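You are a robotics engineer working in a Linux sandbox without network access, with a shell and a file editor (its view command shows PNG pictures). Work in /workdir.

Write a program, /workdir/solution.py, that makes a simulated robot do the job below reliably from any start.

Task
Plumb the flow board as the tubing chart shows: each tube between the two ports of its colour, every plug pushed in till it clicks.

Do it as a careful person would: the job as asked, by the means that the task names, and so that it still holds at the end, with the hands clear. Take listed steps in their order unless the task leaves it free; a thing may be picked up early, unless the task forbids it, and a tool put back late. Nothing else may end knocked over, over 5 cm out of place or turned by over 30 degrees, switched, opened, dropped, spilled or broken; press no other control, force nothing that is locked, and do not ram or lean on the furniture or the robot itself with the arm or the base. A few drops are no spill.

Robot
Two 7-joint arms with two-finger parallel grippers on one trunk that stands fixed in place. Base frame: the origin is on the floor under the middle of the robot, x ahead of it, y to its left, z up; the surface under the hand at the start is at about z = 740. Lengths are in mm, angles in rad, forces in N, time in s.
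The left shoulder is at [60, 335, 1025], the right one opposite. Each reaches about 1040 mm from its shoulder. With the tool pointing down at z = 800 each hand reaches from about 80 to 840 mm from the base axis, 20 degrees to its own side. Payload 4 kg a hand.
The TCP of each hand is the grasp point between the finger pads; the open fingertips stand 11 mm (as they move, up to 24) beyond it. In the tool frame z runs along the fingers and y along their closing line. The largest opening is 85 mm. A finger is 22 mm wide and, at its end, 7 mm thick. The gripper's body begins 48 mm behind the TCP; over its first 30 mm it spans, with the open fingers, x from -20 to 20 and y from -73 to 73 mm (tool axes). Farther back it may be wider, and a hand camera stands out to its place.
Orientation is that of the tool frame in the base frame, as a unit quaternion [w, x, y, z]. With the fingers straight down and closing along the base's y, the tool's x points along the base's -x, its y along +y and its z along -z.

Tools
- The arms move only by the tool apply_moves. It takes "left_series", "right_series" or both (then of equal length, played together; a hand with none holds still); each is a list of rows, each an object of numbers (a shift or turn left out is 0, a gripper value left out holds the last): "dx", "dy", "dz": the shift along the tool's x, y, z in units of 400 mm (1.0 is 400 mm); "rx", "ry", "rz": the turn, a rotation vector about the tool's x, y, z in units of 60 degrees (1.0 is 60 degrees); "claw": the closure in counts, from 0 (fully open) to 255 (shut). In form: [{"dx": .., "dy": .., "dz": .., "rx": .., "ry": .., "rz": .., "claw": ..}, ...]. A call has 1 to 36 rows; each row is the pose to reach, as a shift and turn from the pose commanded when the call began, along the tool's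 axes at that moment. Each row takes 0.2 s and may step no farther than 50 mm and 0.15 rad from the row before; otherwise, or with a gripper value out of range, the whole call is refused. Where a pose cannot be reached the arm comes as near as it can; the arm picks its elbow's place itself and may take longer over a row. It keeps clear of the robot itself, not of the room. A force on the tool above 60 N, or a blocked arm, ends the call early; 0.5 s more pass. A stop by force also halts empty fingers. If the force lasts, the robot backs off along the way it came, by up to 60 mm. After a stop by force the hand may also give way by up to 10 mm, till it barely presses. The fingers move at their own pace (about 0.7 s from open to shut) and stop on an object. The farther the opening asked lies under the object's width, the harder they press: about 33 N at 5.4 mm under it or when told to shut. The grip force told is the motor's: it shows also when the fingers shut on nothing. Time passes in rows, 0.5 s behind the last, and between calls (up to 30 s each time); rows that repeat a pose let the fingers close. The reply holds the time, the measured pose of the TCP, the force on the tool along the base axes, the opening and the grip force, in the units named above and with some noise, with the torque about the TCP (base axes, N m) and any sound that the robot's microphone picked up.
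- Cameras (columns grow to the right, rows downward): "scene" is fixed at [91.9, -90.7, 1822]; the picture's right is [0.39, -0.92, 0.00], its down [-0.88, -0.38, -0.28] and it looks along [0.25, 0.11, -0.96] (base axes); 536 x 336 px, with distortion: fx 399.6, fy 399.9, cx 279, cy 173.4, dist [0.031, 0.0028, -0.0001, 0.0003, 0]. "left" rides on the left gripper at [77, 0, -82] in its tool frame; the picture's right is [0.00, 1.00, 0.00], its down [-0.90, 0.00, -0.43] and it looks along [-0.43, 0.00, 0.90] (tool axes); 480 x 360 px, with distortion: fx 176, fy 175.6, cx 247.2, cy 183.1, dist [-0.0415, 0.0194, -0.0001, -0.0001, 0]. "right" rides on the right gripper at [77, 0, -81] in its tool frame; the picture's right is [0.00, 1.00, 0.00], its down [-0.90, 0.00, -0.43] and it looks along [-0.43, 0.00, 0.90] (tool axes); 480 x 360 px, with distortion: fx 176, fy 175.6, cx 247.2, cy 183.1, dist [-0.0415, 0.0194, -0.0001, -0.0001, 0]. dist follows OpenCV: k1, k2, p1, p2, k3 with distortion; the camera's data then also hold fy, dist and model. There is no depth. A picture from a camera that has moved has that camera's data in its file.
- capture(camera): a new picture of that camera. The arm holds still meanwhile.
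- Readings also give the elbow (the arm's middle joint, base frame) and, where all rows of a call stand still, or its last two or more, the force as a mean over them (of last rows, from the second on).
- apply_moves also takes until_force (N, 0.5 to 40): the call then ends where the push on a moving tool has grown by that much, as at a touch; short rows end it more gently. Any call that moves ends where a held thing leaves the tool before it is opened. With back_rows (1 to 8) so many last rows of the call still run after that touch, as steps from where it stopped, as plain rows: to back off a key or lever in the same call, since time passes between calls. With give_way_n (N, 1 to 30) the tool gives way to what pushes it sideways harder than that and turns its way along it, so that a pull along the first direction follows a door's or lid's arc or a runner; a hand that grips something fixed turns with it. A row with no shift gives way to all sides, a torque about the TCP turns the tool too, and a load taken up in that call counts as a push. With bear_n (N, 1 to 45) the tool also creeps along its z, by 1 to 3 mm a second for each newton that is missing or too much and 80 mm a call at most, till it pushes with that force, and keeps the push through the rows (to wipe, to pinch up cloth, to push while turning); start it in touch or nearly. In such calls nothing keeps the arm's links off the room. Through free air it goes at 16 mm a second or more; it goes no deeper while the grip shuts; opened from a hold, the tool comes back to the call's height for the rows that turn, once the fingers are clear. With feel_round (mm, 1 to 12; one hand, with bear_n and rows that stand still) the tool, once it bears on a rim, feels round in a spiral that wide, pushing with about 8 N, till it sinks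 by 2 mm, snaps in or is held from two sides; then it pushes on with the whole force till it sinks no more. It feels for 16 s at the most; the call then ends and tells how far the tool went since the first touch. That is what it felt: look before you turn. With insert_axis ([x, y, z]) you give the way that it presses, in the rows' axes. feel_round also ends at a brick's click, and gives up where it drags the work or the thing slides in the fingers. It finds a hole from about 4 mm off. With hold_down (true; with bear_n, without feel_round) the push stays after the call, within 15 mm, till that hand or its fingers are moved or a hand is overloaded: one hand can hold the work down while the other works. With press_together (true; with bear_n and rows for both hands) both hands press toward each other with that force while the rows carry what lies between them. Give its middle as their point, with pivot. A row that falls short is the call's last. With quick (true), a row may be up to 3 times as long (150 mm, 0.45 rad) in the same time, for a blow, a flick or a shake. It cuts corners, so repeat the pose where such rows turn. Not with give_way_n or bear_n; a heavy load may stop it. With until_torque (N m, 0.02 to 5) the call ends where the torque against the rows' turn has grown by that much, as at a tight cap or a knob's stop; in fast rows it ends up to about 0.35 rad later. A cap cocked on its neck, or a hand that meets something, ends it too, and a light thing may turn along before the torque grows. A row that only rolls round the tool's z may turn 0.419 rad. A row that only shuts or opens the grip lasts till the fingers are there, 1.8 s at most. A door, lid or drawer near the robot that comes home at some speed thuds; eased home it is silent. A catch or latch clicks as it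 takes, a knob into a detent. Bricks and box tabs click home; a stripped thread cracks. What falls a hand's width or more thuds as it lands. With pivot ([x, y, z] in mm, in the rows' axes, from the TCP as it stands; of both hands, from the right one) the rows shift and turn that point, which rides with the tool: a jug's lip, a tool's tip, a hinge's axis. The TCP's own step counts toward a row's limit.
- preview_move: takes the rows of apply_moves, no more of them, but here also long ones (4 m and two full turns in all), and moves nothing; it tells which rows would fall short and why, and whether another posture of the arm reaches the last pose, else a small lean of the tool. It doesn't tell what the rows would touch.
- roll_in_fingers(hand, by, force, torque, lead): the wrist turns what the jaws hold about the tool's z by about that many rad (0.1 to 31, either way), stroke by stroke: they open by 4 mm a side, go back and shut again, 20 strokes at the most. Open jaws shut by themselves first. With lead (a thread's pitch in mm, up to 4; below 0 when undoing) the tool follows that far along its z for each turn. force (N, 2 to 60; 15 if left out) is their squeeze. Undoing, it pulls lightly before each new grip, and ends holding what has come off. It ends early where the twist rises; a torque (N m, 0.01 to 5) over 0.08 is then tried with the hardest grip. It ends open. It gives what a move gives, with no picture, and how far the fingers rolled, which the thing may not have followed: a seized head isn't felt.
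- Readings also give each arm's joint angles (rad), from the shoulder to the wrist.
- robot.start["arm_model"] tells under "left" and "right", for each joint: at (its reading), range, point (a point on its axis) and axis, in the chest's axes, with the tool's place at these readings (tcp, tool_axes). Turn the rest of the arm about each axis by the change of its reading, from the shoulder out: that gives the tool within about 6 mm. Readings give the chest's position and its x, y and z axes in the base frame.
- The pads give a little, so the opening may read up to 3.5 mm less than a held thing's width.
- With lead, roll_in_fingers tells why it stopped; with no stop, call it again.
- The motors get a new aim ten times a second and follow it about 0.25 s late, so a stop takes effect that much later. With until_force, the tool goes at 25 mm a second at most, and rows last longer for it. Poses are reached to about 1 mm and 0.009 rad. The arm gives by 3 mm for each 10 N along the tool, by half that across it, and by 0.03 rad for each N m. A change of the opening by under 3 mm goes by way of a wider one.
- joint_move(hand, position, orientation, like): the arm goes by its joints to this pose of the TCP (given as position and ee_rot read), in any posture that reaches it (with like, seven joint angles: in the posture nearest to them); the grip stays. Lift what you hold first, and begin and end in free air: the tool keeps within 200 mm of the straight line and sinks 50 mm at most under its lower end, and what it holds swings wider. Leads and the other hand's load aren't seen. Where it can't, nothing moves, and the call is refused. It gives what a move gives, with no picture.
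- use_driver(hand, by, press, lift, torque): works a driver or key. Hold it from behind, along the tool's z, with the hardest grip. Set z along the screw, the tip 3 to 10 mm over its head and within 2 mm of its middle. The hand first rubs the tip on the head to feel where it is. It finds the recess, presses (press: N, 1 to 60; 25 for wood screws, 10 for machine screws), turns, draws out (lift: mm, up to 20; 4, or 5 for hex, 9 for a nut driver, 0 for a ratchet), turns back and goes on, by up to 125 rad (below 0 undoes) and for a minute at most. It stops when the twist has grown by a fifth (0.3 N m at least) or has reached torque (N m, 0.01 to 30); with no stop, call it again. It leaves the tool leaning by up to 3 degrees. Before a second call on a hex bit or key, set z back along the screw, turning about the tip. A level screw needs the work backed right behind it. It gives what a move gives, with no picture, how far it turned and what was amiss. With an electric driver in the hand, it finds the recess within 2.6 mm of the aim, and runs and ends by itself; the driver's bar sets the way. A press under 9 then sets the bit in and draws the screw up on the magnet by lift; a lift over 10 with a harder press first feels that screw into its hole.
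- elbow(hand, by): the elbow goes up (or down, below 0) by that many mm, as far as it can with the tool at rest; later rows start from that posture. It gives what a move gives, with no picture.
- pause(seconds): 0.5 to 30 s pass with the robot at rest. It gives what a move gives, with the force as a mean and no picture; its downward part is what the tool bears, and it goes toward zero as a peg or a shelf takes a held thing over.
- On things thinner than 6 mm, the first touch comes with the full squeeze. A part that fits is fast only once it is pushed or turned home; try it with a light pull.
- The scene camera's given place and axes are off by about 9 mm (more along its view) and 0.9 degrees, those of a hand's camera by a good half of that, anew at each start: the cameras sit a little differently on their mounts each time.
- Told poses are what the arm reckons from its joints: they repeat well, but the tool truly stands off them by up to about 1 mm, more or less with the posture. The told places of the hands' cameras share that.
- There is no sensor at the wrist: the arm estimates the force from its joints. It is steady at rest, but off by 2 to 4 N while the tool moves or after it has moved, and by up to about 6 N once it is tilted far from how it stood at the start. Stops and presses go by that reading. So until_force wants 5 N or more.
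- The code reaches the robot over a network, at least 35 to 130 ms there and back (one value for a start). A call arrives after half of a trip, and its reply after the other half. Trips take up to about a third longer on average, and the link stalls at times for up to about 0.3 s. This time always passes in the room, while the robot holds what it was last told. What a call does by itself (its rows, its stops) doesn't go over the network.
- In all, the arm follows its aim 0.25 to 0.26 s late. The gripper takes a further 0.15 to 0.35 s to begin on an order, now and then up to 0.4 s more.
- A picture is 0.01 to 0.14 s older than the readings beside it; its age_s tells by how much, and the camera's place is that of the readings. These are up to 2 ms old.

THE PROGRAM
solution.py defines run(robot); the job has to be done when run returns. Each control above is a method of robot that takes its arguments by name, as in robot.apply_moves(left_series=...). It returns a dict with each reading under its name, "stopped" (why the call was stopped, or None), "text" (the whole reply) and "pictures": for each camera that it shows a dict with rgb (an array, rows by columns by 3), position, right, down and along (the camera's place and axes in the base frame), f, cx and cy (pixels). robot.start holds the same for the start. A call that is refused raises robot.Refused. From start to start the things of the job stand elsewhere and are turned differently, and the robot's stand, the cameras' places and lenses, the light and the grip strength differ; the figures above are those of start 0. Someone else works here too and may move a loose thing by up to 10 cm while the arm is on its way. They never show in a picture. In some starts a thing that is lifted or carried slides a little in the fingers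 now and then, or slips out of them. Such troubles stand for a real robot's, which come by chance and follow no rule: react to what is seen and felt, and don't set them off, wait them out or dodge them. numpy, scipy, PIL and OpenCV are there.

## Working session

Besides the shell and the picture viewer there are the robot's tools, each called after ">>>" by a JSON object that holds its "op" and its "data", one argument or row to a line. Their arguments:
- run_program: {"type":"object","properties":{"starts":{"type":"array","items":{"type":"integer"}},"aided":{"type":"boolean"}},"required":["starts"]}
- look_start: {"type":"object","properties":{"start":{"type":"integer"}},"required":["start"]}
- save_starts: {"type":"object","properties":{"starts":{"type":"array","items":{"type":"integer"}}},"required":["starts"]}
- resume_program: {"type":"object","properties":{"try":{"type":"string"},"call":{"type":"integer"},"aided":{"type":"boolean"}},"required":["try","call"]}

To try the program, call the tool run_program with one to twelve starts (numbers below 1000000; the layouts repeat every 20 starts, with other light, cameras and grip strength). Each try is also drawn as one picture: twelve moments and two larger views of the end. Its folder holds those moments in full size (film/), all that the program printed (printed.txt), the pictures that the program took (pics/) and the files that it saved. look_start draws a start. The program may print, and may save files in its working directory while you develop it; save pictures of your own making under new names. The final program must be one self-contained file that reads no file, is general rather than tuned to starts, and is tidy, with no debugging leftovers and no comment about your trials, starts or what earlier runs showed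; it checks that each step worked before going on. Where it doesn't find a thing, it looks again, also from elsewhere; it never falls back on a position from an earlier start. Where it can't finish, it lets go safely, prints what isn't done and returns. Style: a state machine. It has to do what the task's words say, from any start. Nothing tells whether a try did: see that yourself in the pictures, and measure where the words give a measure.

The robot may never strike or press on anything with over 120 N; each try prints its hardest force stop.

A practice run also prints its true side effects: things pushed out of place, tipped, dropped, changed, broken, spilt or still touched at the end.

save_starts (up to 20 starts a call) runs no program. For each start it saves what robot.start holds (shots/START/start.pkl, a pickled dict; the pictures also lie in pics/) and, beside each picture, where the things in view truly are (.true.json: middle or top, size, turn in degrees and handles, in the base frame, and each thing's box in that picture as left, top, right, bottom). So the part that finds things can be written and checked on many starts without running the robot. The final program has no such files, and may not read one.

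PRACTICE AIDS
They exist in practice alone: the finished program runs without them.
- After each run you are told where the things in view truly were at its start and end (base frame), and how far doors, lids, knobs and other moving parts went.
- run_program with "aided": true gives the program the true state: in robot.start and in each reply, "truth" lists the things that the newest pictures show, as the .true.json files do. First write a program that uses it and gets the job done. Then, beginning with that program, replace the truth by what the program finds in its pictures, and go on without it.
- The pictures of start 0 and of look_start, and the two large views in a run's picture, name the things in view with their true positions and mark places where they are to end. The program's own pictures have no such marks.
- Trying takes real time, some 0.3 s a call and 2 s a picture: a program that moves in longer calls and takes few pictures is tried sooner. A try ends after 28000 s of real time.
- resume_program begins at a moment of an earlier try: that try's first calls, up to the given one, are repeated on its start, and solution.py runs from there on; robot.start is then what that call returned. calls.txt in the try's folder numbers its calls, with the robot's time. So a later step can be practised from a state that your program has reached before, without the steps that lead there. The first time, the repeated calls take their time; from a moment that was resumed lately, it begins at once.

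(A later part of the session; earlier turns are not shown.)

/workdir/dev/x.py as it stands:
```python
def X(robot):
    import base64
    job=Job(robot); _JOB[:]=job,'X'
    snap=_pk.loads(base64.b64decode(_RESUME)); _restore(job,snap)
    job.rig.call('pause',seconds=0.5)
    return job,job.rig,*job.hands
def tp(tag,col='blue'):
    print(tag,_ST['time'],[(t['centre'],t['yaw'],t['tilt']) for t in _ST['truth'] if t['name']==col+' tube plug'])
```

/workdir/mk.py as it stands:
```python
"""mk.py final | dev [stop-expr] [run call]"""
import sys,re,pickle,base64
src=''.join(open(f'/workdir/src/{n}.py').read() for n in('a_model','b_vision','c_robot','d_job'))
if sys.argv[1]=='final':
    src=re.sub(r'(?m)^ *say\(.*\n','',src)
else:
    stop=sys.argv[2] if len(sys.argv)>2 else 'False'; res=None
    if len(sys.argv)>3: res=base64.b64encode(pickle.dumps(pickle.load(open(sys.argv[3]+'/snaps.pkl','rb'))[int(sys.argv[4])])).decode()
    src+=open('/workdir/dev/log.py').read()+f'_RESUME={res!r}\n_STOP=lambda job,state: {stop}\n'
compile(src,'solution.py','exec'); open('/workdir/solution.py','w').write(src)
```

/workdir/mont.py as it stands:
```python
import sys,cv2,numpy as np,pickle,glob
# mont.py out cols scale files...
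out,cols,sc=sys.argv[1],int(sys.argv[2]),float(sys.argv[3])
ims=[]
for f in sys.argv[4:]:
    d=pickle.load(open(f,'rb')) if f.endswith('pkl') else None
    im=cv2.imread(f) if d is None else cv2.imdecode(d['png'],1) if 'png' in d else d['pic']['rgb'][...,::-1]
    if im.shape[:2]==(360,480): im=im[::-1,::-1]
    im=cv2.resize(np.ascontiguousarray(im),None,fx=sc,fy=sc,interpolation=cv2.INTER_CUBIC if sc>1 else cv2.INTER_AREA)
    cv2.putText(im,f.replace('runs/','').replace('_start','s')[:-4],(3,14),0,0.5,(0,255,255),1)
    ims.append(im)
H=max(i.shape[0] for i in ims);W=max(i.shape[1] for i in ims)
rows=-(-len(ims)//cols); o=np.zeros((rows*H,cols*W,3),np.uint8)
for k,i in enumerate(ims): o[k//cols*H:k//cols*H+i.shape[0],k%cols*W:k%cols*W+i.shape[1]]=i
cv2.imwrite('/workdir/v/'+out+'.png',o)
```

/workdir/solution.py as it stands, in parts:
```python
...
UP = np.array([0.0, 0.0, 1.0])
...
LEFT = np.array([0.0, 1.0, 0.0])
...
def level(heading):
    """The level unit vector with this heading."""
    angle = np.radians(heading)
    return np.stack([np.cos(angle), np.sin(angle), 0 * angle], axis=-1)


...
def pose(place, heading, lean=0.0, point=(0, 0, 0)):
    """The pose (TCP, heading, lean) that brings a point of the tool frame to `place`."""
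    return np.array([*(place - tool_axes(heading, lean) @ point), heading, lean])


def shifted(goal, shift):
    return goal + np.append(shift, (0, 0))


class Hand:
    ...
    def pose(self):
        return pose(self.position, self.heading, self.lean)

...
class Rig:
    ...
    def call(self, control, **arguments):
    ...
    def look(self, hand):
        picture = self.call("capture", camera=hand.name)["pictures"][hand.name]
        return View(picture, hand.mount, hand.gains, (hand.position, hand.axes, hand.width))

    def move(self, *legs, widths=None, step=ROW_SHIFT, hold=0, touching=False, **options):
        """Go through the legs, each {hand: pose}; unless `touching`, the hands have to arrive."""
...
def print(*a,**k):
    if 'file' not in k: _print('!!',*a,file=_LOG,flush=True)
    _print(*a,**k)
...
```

View /workdir/v/a.png

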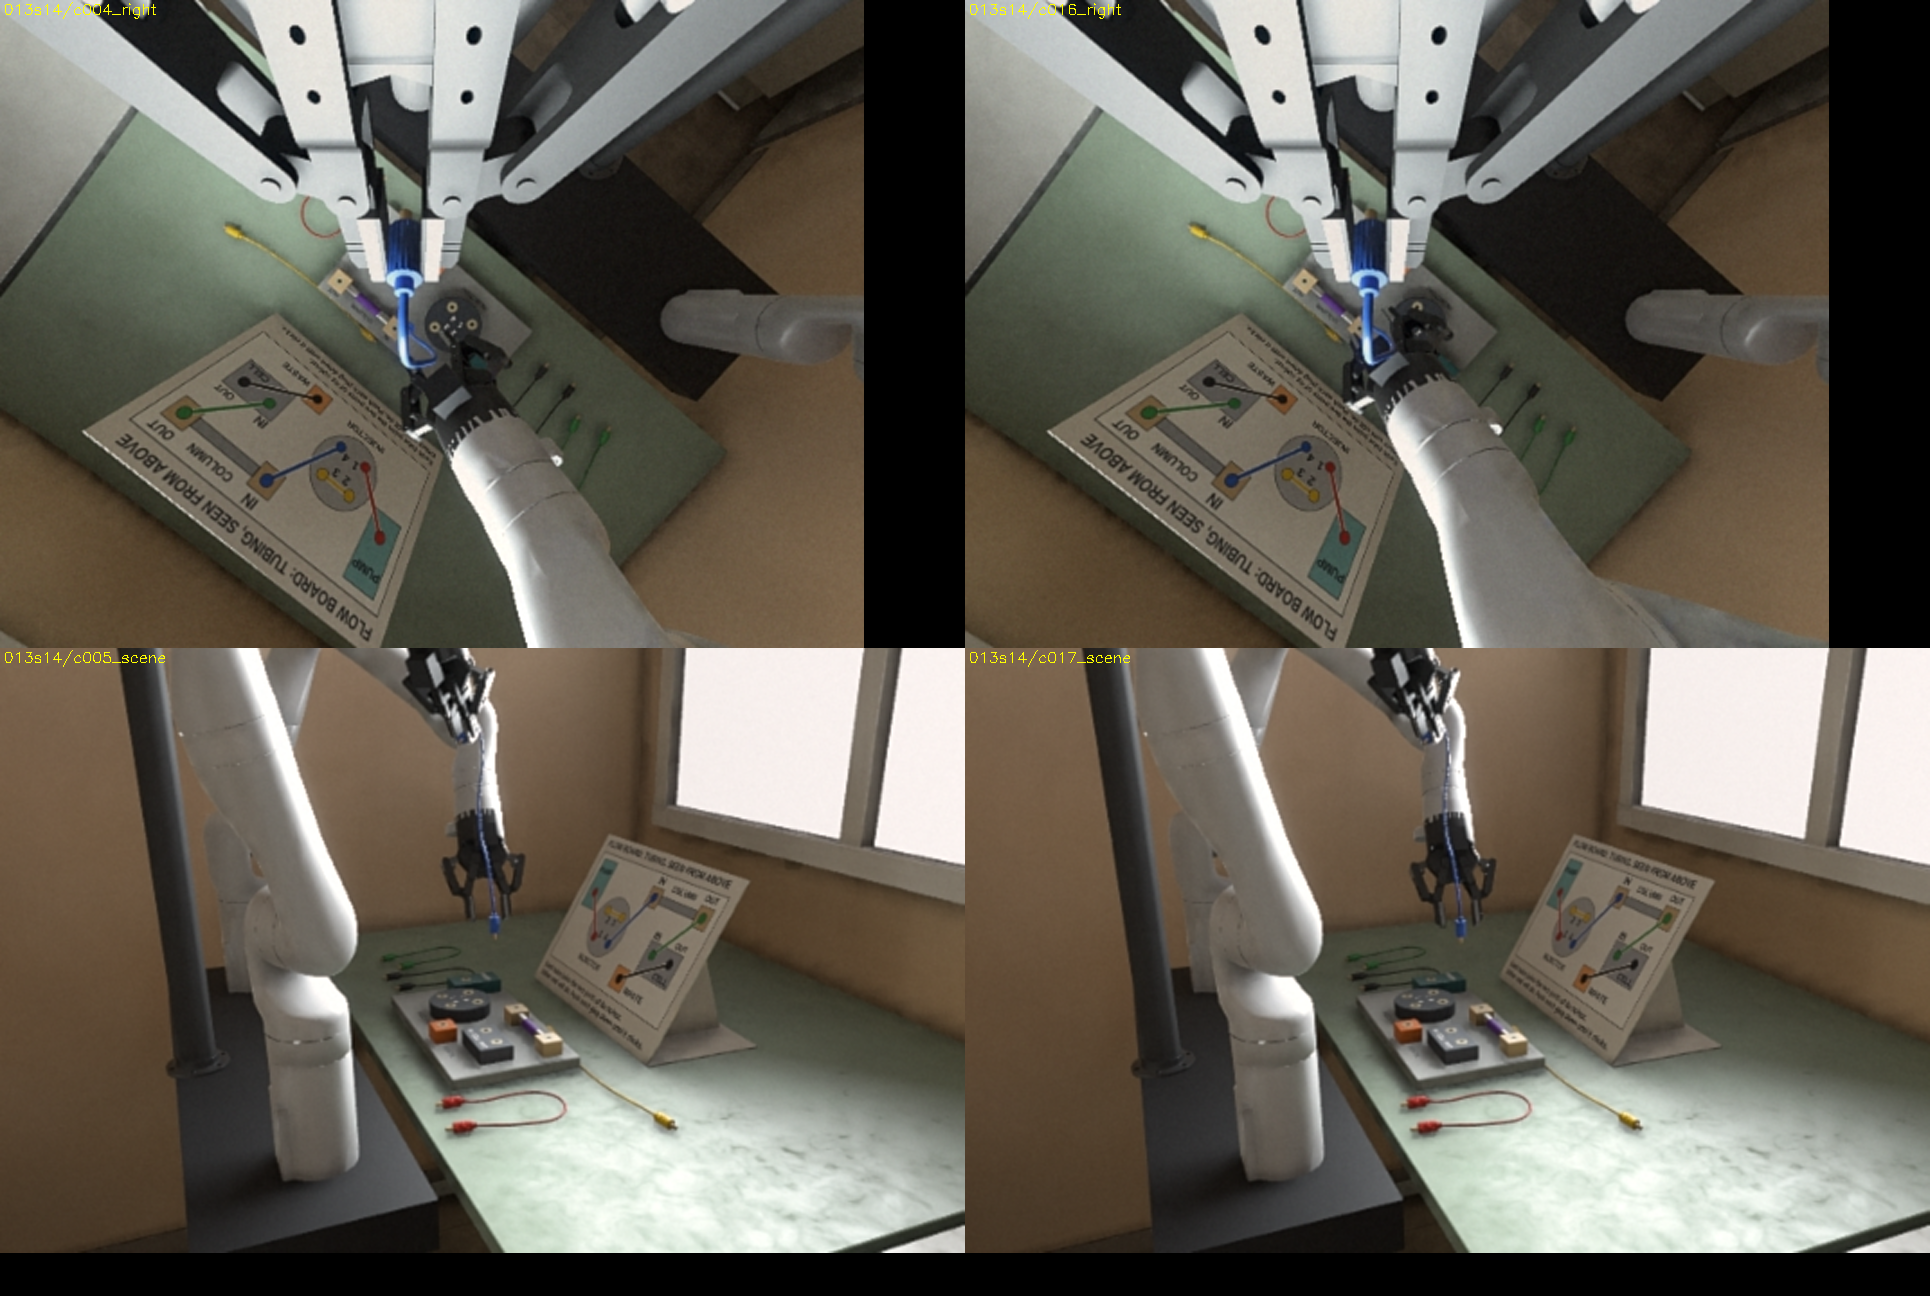

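```bash
cd /workdir; cat > dev/x1.py <<'E'
def run(robot):
    job,rig,L,R=X(robot)
    for i in range(3):
        rig.call('pause',seconds=1); rig.look(L); tp('w%.1f'%L.width)
    place=job.catch_place
    a=pose(place + R.side * 170 * LEFT + 120 * UP, R.heading, R.lean); b=pose(place + 30 * LEFT + 190 * UP, 50, 5)
    a0,b0=R.pose,L.pose
    for k in range(1,11):
        try: rig.move({L:b0+(b-b0)*k/10,R:a0+(a-a0)*k/10})
        except Setback as e: print(e)
        rig.look(L); rig.look(R); tp('%d w%.1f F%s'%(k,L.width,L.force)); rig.call('capture',camera='scene')
E
python mk.py dev False runs/010_start14 54; cat dev/x.py dev/x1.py >> solution.py
```

```text
(no output)
```

>>> {"op": "resume_program", "data": {
  "try": "runs/010_start14",
  "call": 54,
  "aided": true
}}

```text
start 14: the program ran to its end; ended at 107 s after 47 calls; force stops 0; side effects: flow blue tube a is still touched; flow blue tube b is still touched; picture: runs/014_start14/film.png
truly, at the start (base frame, mm): red tube middle [329.0, -314.0, 742.0]; red tube plug middle [243.0, -271.0, 747.0], turned 83.0 degrees; red tube plug middle [235.0, -336.0, 747.0], turned 83.0 degrees; yellow tube middle [498.0, -268.0, 743.0]; yellow tube plug middle [491.0, -110.0, 747.0], turned -3.0 degrees; yellow tube plug middle [504.0, -426.0, 747.0], turned -89.0 degrees; blue tube middle [491.0, -329.0, 744.0]; blue tube plug middle [397.0, -304.0, 747.0], turned -92.0 degrees; blue tube plug middle [402.0, -370.0, 747.0], turned -72.0 degrees; green tube middle [425.0, 362.0, 743.0]; green tube plug middle [328.0, 365.0, 747.0], turned 106.0 degrees; green tube plug middle [348.0, 302.0, 747.0], turned 106.0 degrees; black tube middle [400.0, 224.0, 743.0]; black tube plug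 middle [306.0, 249.0, 747.0], turned 93.0 degrees; black tube plug middle [311.0, 183.0, 747.0], turned 93.0 degrees; tubing chart middle [646.0, -66.0, 873.0], turned -92.0 degrees
truly, at the end (base frame, mm): red tube middle [329.0, -314.0, 742.0]; red tube plug middle [243.0, -271.0, 747.0], turned 83.0 degrees; red tube plug middle [235.0, -336.0, 747.0], turned 83.0 degrees; yellow tube middle [461.0, -269.0, 745.0]; yellow tube plug middle [465.0, -111.0, 747.0], turned -3.0 degrees; yellow tube plug middle [476.0, -425.0, 747.0], turned 10.0 degrees; blue tube middle [375.0, -139.0, 1127.0]; blue tube plug middle [396.0, -228.0, 1054.0], turned -137.0 degrees; blue tube plug middle [384.0, -41.0, 1111.0], turned -6.0 degrees; green tube middle [425.0, 362.0, 743.0]; green tube plug middle [328.0, 365.0, 747.0], turned 106.0 degrees; green tube plug middle [348.0, 302.0, 747.0], turned 106.0 degrees; black tube middle [400.0, 224.0, 743.0]; black tube plug middle [306.0, 249.0, 747.0], turned 93.0 degrees; black tube plug middle [311.0, 183.0, 747.0], turned 93.0 degrees; flow board middle [360.0, -62.0, 762.0], turned -91.0 degrees
w13.3 93.5 [([336.0, -107.0, 1205.0], -138.0, 60), ([386.0, -89.0, 919.0], 25.0, 5)]
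w13.3 95.1 [([336.0, -107.0, 1205.0], -138.0, 60), ([386.0, -88.0, 919.0], 25.0, 5)]
w13.3 96.7 [([336.0, -107.0, 1205.0], -138.0, 60), ([386.0, -89.0, 919.0], 25.0, 5)]
1 w13.3 F[0.  0.3 0.4] 97.5 [([341.0, -119.0, 1191.0], -138.0, 60), ([385.0, -85.0, 938.0], 22.0, 2)]
2 w13.3 F[ 0.2  1.1 -0.3] 98.5 [([349.0, -131.0, 1175.0], -137.0, 60), ([385.0, -79.0, 957.0], 19.0, 1)]
3 w13.3 F[ 0.4 -0.2  0.2] 99.4 [([354.0, -143.0, 1159.0], -138.0, 60), ([384.0, -74.0, 976.0], 16.0, 3)]
4 w13.3 F[0.3 0.5 0.7] 100.4 [([360.0, -155.0, 1145.0], -138.0, 60), ([383.0, -69.0, 995.0], 13.0, 6)]
5 w13.3 F[1.  0.3 0.3] 101.3 [([366.0, -166.0, 1129.0], -138.0, 60), ([384.0, -65.0, 1013.0], 10.0, 8)]
6 w13.3 F[0.5 0.3 0.3] 102.3 [([372.0, -180.0, 1114.0], -138.0, 60), ([382.0, -60.0, 1033.0], 7.0, 10)]
7 w13.3 F[ 0.5  0.  -0.2] 103.2 [([378.0, -191.0, 1100.0], -138.0, 60), ([382.0, -55.0, 1052.0], 3.0, 13)]
8 w13.3 F[ 0.9  0.4 -0.6] 104.3 [([384.0, -203.0, 1084.0], -138.0, 60), ([383.0, -51.0, 1071.0], 0.0, 15)]
9 w13.3 F[-0.2 -1.1 -0.4] 105.2 [([391.0, -216.0, 1069.0], -138.0, 60), ([382.0, -46.0, 1090.0], -3.0, 17)]
10 w13.3 F[ 0.1 -0.5 -0.3] 106.2 [([396.0, -228.0, 1054.0], -137.0, 60), ([384.0, -41.0, 1111.0], -6.0, 20)]
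```

```bash
cd /workdir; python mont.py a 5 0.75 runs/014_start14/*scene.pkl $(ls runs/014_start14/*left.pkl | tail -10)
```

```text
(no output)
```

View /workdir/v/a.png

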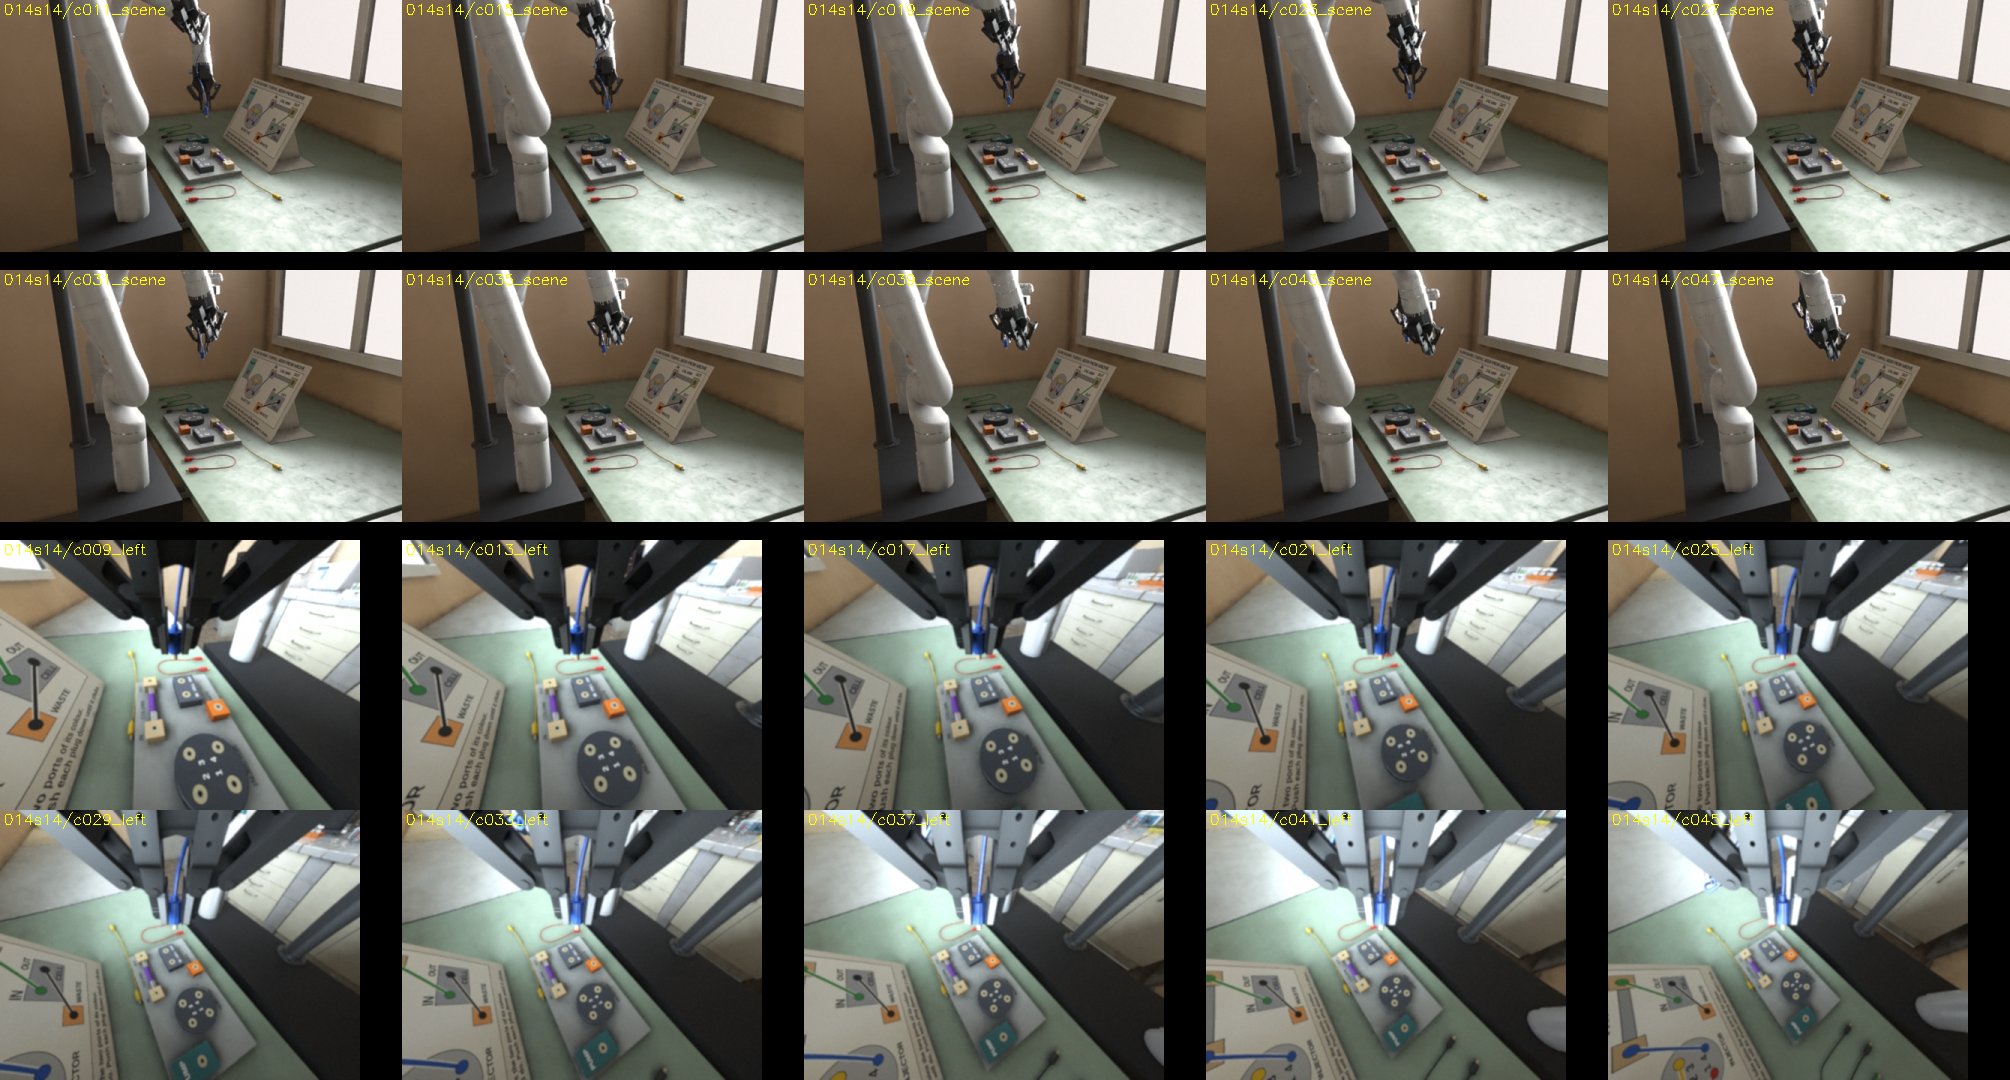

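```bash
cd /workdir; cat > dev/x1.py <<'E'
def run(robot):
    job,rig,L,R=X(robot)
    place=job.catch_place
    a=pose(place + R.side * 170 * LEFT + 120 * UP, R.heading, R.lean); b=pose(place + 30 * LEFT + 190 * UP, 50, 5)
    a0,b0=R.pose,L.pose
    for step in (25,25,42):
      for g in ({L:b,R:a},{L:b0,R:a0}):
        try: rig.move(g,step=step)
        except Setback as e: print(e); return
        rig.look(L); tp('w%.1f F%s'%(L.width,L.force))
E
python mk.py dev False runs/010_start14 54; cat dev/x.py dev/x1.py >> solution.py; ls runs/010_start14/film; cat runs/010_start14/printed.txt; tail -4 runs/010_start14/calls.txt
```

```text
00_0s.png
01_10s.png
02_23s.png
03_29s.png
04_37s.png
05_42s.png
06_55s.png
07_60s.png
08_66s.png
09_71s.png
10_84s.png
11_90s.png
swap (blue): the plug slipped out of the left hand
52 89.7 s apply_moves
53 90.8 s apply_moves
54 90.9 s capture
55 93.6 s apply_moves
```

>>> {"op": "resume_program", "data": {
  "try": "runs/010_start14",
  "call": 54,
  "aided": true
}}

```text
start 14: the program ran to its end; ended at 94 s after 2 calls; force stops 1, the hardest at 60 N; side effects: none; picture: runs/015_start14/film.png
truly, at the start (base frame, mm): red tube middle [329.0, -314.0, 742.0]; red tube plug middle [243.0, -271.0, 747.0], turned 83.0 degrees; red tube plug middle [235.0, -336.0, 747.0], turned 83.0 degrees; yellow tube middle [498.0, -268.0, 743.0]; yellow tube plug middle [491.0, -110.0, 747.0], turned -3.0 degrees; yellow tube plug middle [504.0, -426.0, 747.0], turned -89.0 degrees; blue tube middle [491.0, -329.0, 744.0]; blue tube plug middle [397.0, -304.0, 747.0], turned -92.0 degrees; blue tube plug middle [402.0, -370.0, 747.0], turned -72.0 degrees; green tube middle [425.0, 362.0, 743.0]; green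 tube plug middle [328.0, 365.0, 747.0], turned 106.0 degrees; green tube plug middle [348.0, 302.0, 747.0], turned 106.0 degrees; black tube middle [400.0, 224.0, 743.0]; black tube plug middle [306.0, 249.0, 747.0], turned 93.0 degrees; black tube plug middle [311.0, 183.0, 747.0], turned 93.0 degrees; tubing chart middle [646.0, -66.0, 873.0], turned -92.0 degrees
truly, at the end (base frame, mm): red tube middle [329.0, -315.0, 742.0]; red tube plug middle [243.0, -271.0, 747.0], turned 85.0 degrees; red tube plug middle [235.0, -337.0, 747.0], turned -100.0 degrees; yellow tube middle [461.0, -269.0, 745.0]; yellow tube plug middle [465.0, -111.0, 747.0], turned -3.0 degrees; yellow tube plug middle [476.0, -425.0, 747.0], turned 10.0 degrees; blue tube middle [353.0, -214.0, 782.0]; blue tube plug middle [336.0, -82.0, 809.0], turned -173.0 degrees; blue tube plug middle [267.0, -319.0, 749.0], turned -43.0 degrees; green tube middle [425.0, 362.0, 743.0]; green tube plug middle [328.0, 365.0, 747.0], turned 106.0 degrees; green tube plug middle [348.0, 302.0, 747.0], turned 106.0 degrees; black tube middle [400.0, 224.0, 743.0]; black tube plug middle [306.0, 249.0, 747.0], turned 93.0 degrees; black tube plug middle [311.0, 183.0, 747.0], turned 93.0 degrees; flow board middle [360.0, -62.0, 762.0], turned -91.0 degrees
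the plug slipped out of the left hand
```

```bash
cd /workdir; cat runs/015_start14/log.txt; ls runs/015_start14/film
```

```text
1 t92.0 r3 pause {'seconds': 0.5} 
2 t94.2 r8 moves | L [391.5, -40.8, 1089.6] h58 l10 F[1, 1, 2] w29.6 g21 q[1.0, 0.4, 0.4, 1.2, -0.3, 1.5, -1.6] | R [373.2, -199.8, 1107.4] h39 l-31 F[-1, 0, 1] w0.0 g0 q[0.4, -0.3, 0.2, 2.0, -0.2, 0.9, 0.5]  ['heard: thud', 'stops so far: 1, the hardest at 60 N', 'stopped in row 9 (left hand): the force on the tool passed its limit at 60 N (the readings are from after the stop); the commanded pose is now the measured one']
!! the plug slipped out of the left hand
00_91s.png
01_91s.png
02_91s.png
03_91s.png
04_91s.png
05_91s.png
06_94s.png
07_94s.png
08_94s.png
09_94s.png
10_94s.png
11_94s.png
```

View /workdir/runs/015_start14/film.png

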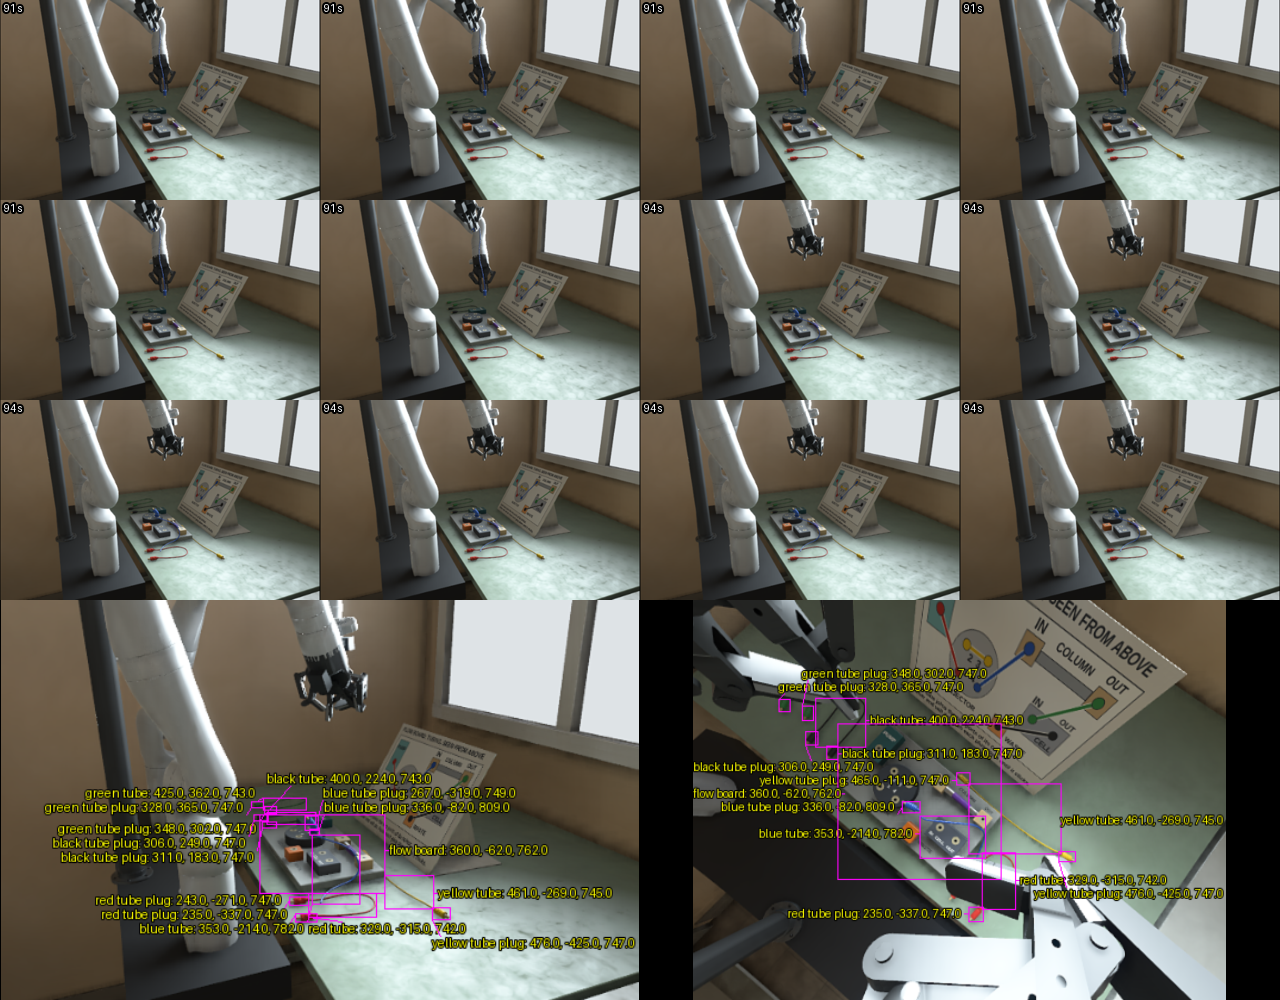

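```bash
cd /workdir; cat > dev/x1.py <<'E'
def run(robot):
    job,rig,L,R=X(robot)
    a0,b0=R.pose,L.pose
    a=shifted(a0,-110*level(R.heading)-100*UP); b=shifted(b0,40*level(R.heading)+230*UP)
    for step in (25,42):
      for g in ({L:b,R:a},{L:b0,R:a0}):
        try: rig.move(g,step=step)
        except Setback as e: print(e); return
        rig.look(L); tp('w%.1f F%s'%(L.width,L.force)); rig.call('capture',camera='scene')
    rig.move({R:shifted(a0,-20*UP)})
    for h in (60,40,20,0,-20,-40):
        try: rig.move({L:pose(L.position+L.axes@L.plug.middle,h,30,L.plug.middle)})
        except Setback as e: print(e); return
        rig.look(L); tp('h%d w%.1f F%s'%(h,L.width,L.force)); rig.call('capture',camera='scene')
E
python mk.py dev False runs/010_start14 54; cat dev/x.py dev/x1.py >> solution.py
```

```text
(no output)
```

>>> {"op": "resume_program", "data": {
  "try": "runs/010_start14",
  "call": 54,
  "aided": true
}}

```text
start 14: the program ran to its end; ended at 110 s after 32 calls; force stops 0; side effects: flow blue tube a is still touched; flow blue tube b is still touched; flow blue tube is still touched; picture: runs/016_start14/film.png
truly, at the start (base frame, mm): red tube middle [329.0, -314.0, 742.0]; red tube plug middle [243.0, -271.0, 747.0], turned 83.0 degrees; red tube plug middle [235.0, -336.0, 747.0], turned 83.0 degrees; yellow tube middle [498.0, -268.0, 743.0]; yellow tube plug middle [491.0, -110.0, 747.0], turned -3.0 degrees; yellow tube plug middle [504.0, -426.0, 747.0], turned -89.0 degrees; blue tube middle [491.0, -329.0, 744.0]; blue tube plug middle [397.0, -304.0, 747.0], turned -92.0 degrees; blue tube plug middle [402.0, -370.0, 747.0], turned -72.0 degrees; green tube middle [425.0, 362.0, 743.0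]; green tube plug middle [328.0, 365.0, 747.0], turned 106.0 degrees; green tube plug middle [348.0, 302.0, 747.0], turned 106.0 degrees; black tube middle [400.0, 224.0, 743.0]; black tube plug middle [306.0, 249.0, 747.0], turned 93.0 degrees; black tube plug middle [311.0, 183.0, 747.0], turned 93.0 degrees; tubing chart middle [646.0, -66.0, 873.0], turned -92.0 degrees
truly, at the end (base frame, mm): red tube middle [329.0, -314.0, 742.0]; red tube plug middle [243.0, -271.0, 747.0], turned 83.0 degrees; red tube plug middle [235.0, -336.0, 747.0], turned 83.0 degrees; yellow tube middle [461.0, -269.0, 745.0]; yellow tube plug middle [465.0, -111.0, 747.0], turned -3.0 degrees; yellow tube plug middle [476.0, -425.0, 747.0], turned 10.0 degrees; blue tube middle [388.0, -57.0, 1078.0]; blue tube plug middle [335.0, -107.0, 1185.0], turned -138.0 degrees; blue tube plug middle [378.0, -64.0, 919.0], turned -94.0 degrees; green tube middle [425.0, 362.0, 743.0]; green tube plug middle [328.0, 365.0, 747.0], turned 106.0 degrees; green tube plug middle [348.0, 302.0, 747.0], turned 106.0 degrees; black tube middle [400.0, 224.0, 743.0]; black tube plug middle [306.0, 249.0, 747.0], turned 93.0 degrees; black tube plug middle [311.0, 183.0, 747.0], turned 93.0 degrees; flow board middle [360.0, -62.0, 762.0], turned -91.0 degrees
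w13.3 F[0.4 1.  0.1] 94.5 [([250.0, -177.0, 1106.0], -138.0, 60), ([417.0, -63.0, 1149.0], 25.0, 4)]
w13.3 F[0.9 1.5 2.9] 97.4 [([337.0, -106.0, 1204.0], -137.0, 61), ([387.0, -89.0, 918.0], 25.0, 5)]
w13.3 F[-0.1  0.8  1. ] 99.4 [([251.0, -177.0, 1105.0], -138.0, 60), ([417.0, -63.0, 1149.0], 25.0, 5)]
w13.3 F[-0.4  0.6  0.8] 101.3 [([336.0, -107.0, 1205.0], -138.0, 60), ([387.0, -89.0, 918.0], 25.0, 5)]
h60 w13.3 F[-0.1  0.6  0.7] 103.3 [([336.0, -107.0, 1186.0], -138.0, 60), ([382.0, -87.0, 919.0], 4.0, 5)]
h40 w13.3 F[ 1.8  1.3 -0.9] 104.6 [([336.0, -107.0, 1186.0], -138.0, 60), ([378.0, -84.0, 919.0], -15.0, 5)]
h20 w13.3 F[0.7 1.7 0.3] 105.9 [([336.0, -107.0, 1185.0], -138.0, 60), ([375.0, -79.0, 919.0], -35.0, 5)]
h0 w13.3 F[ 1.3  0.3 -0.4] 107.2 [([336.0, -107.0, 1185.0], -138.0, 60), ([374.0, -74.0, 919.0], -55.0, 5)]
h-20 w13.3 F[ 1.9 -0.8 -1.7] 108.5 [([336.0, -107.0, 1185.0], -138.0, 60), ([375.0, -69.0, 919.0], -75.0, 5)]
h-40 w13.3 F[ 2.7 -1.3 -1. ] 109.8 [([335.0, -107.0, 1185.0], -138.0, 60), ([378.0, -64.0, 919.0], -94.0, 5)]
```

```bash
cd /workdir; tail -2 runs/016_start14/log.txt; python mont.py a 5 0.75 runs/016_start14/*scene.pkl $(ls runs/016_start14/*left.pkl | tail -10)
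```

```text
!! h-40 w13.3 F[ 2.7 -1.3 -1. ] 109.8 [([335.0, -107.0, 1185.0], -138.0, 60), ([378.0, -64.0, 919.0], -94.0, 5)]
32 t109.8 r59 capture c032_scene
```

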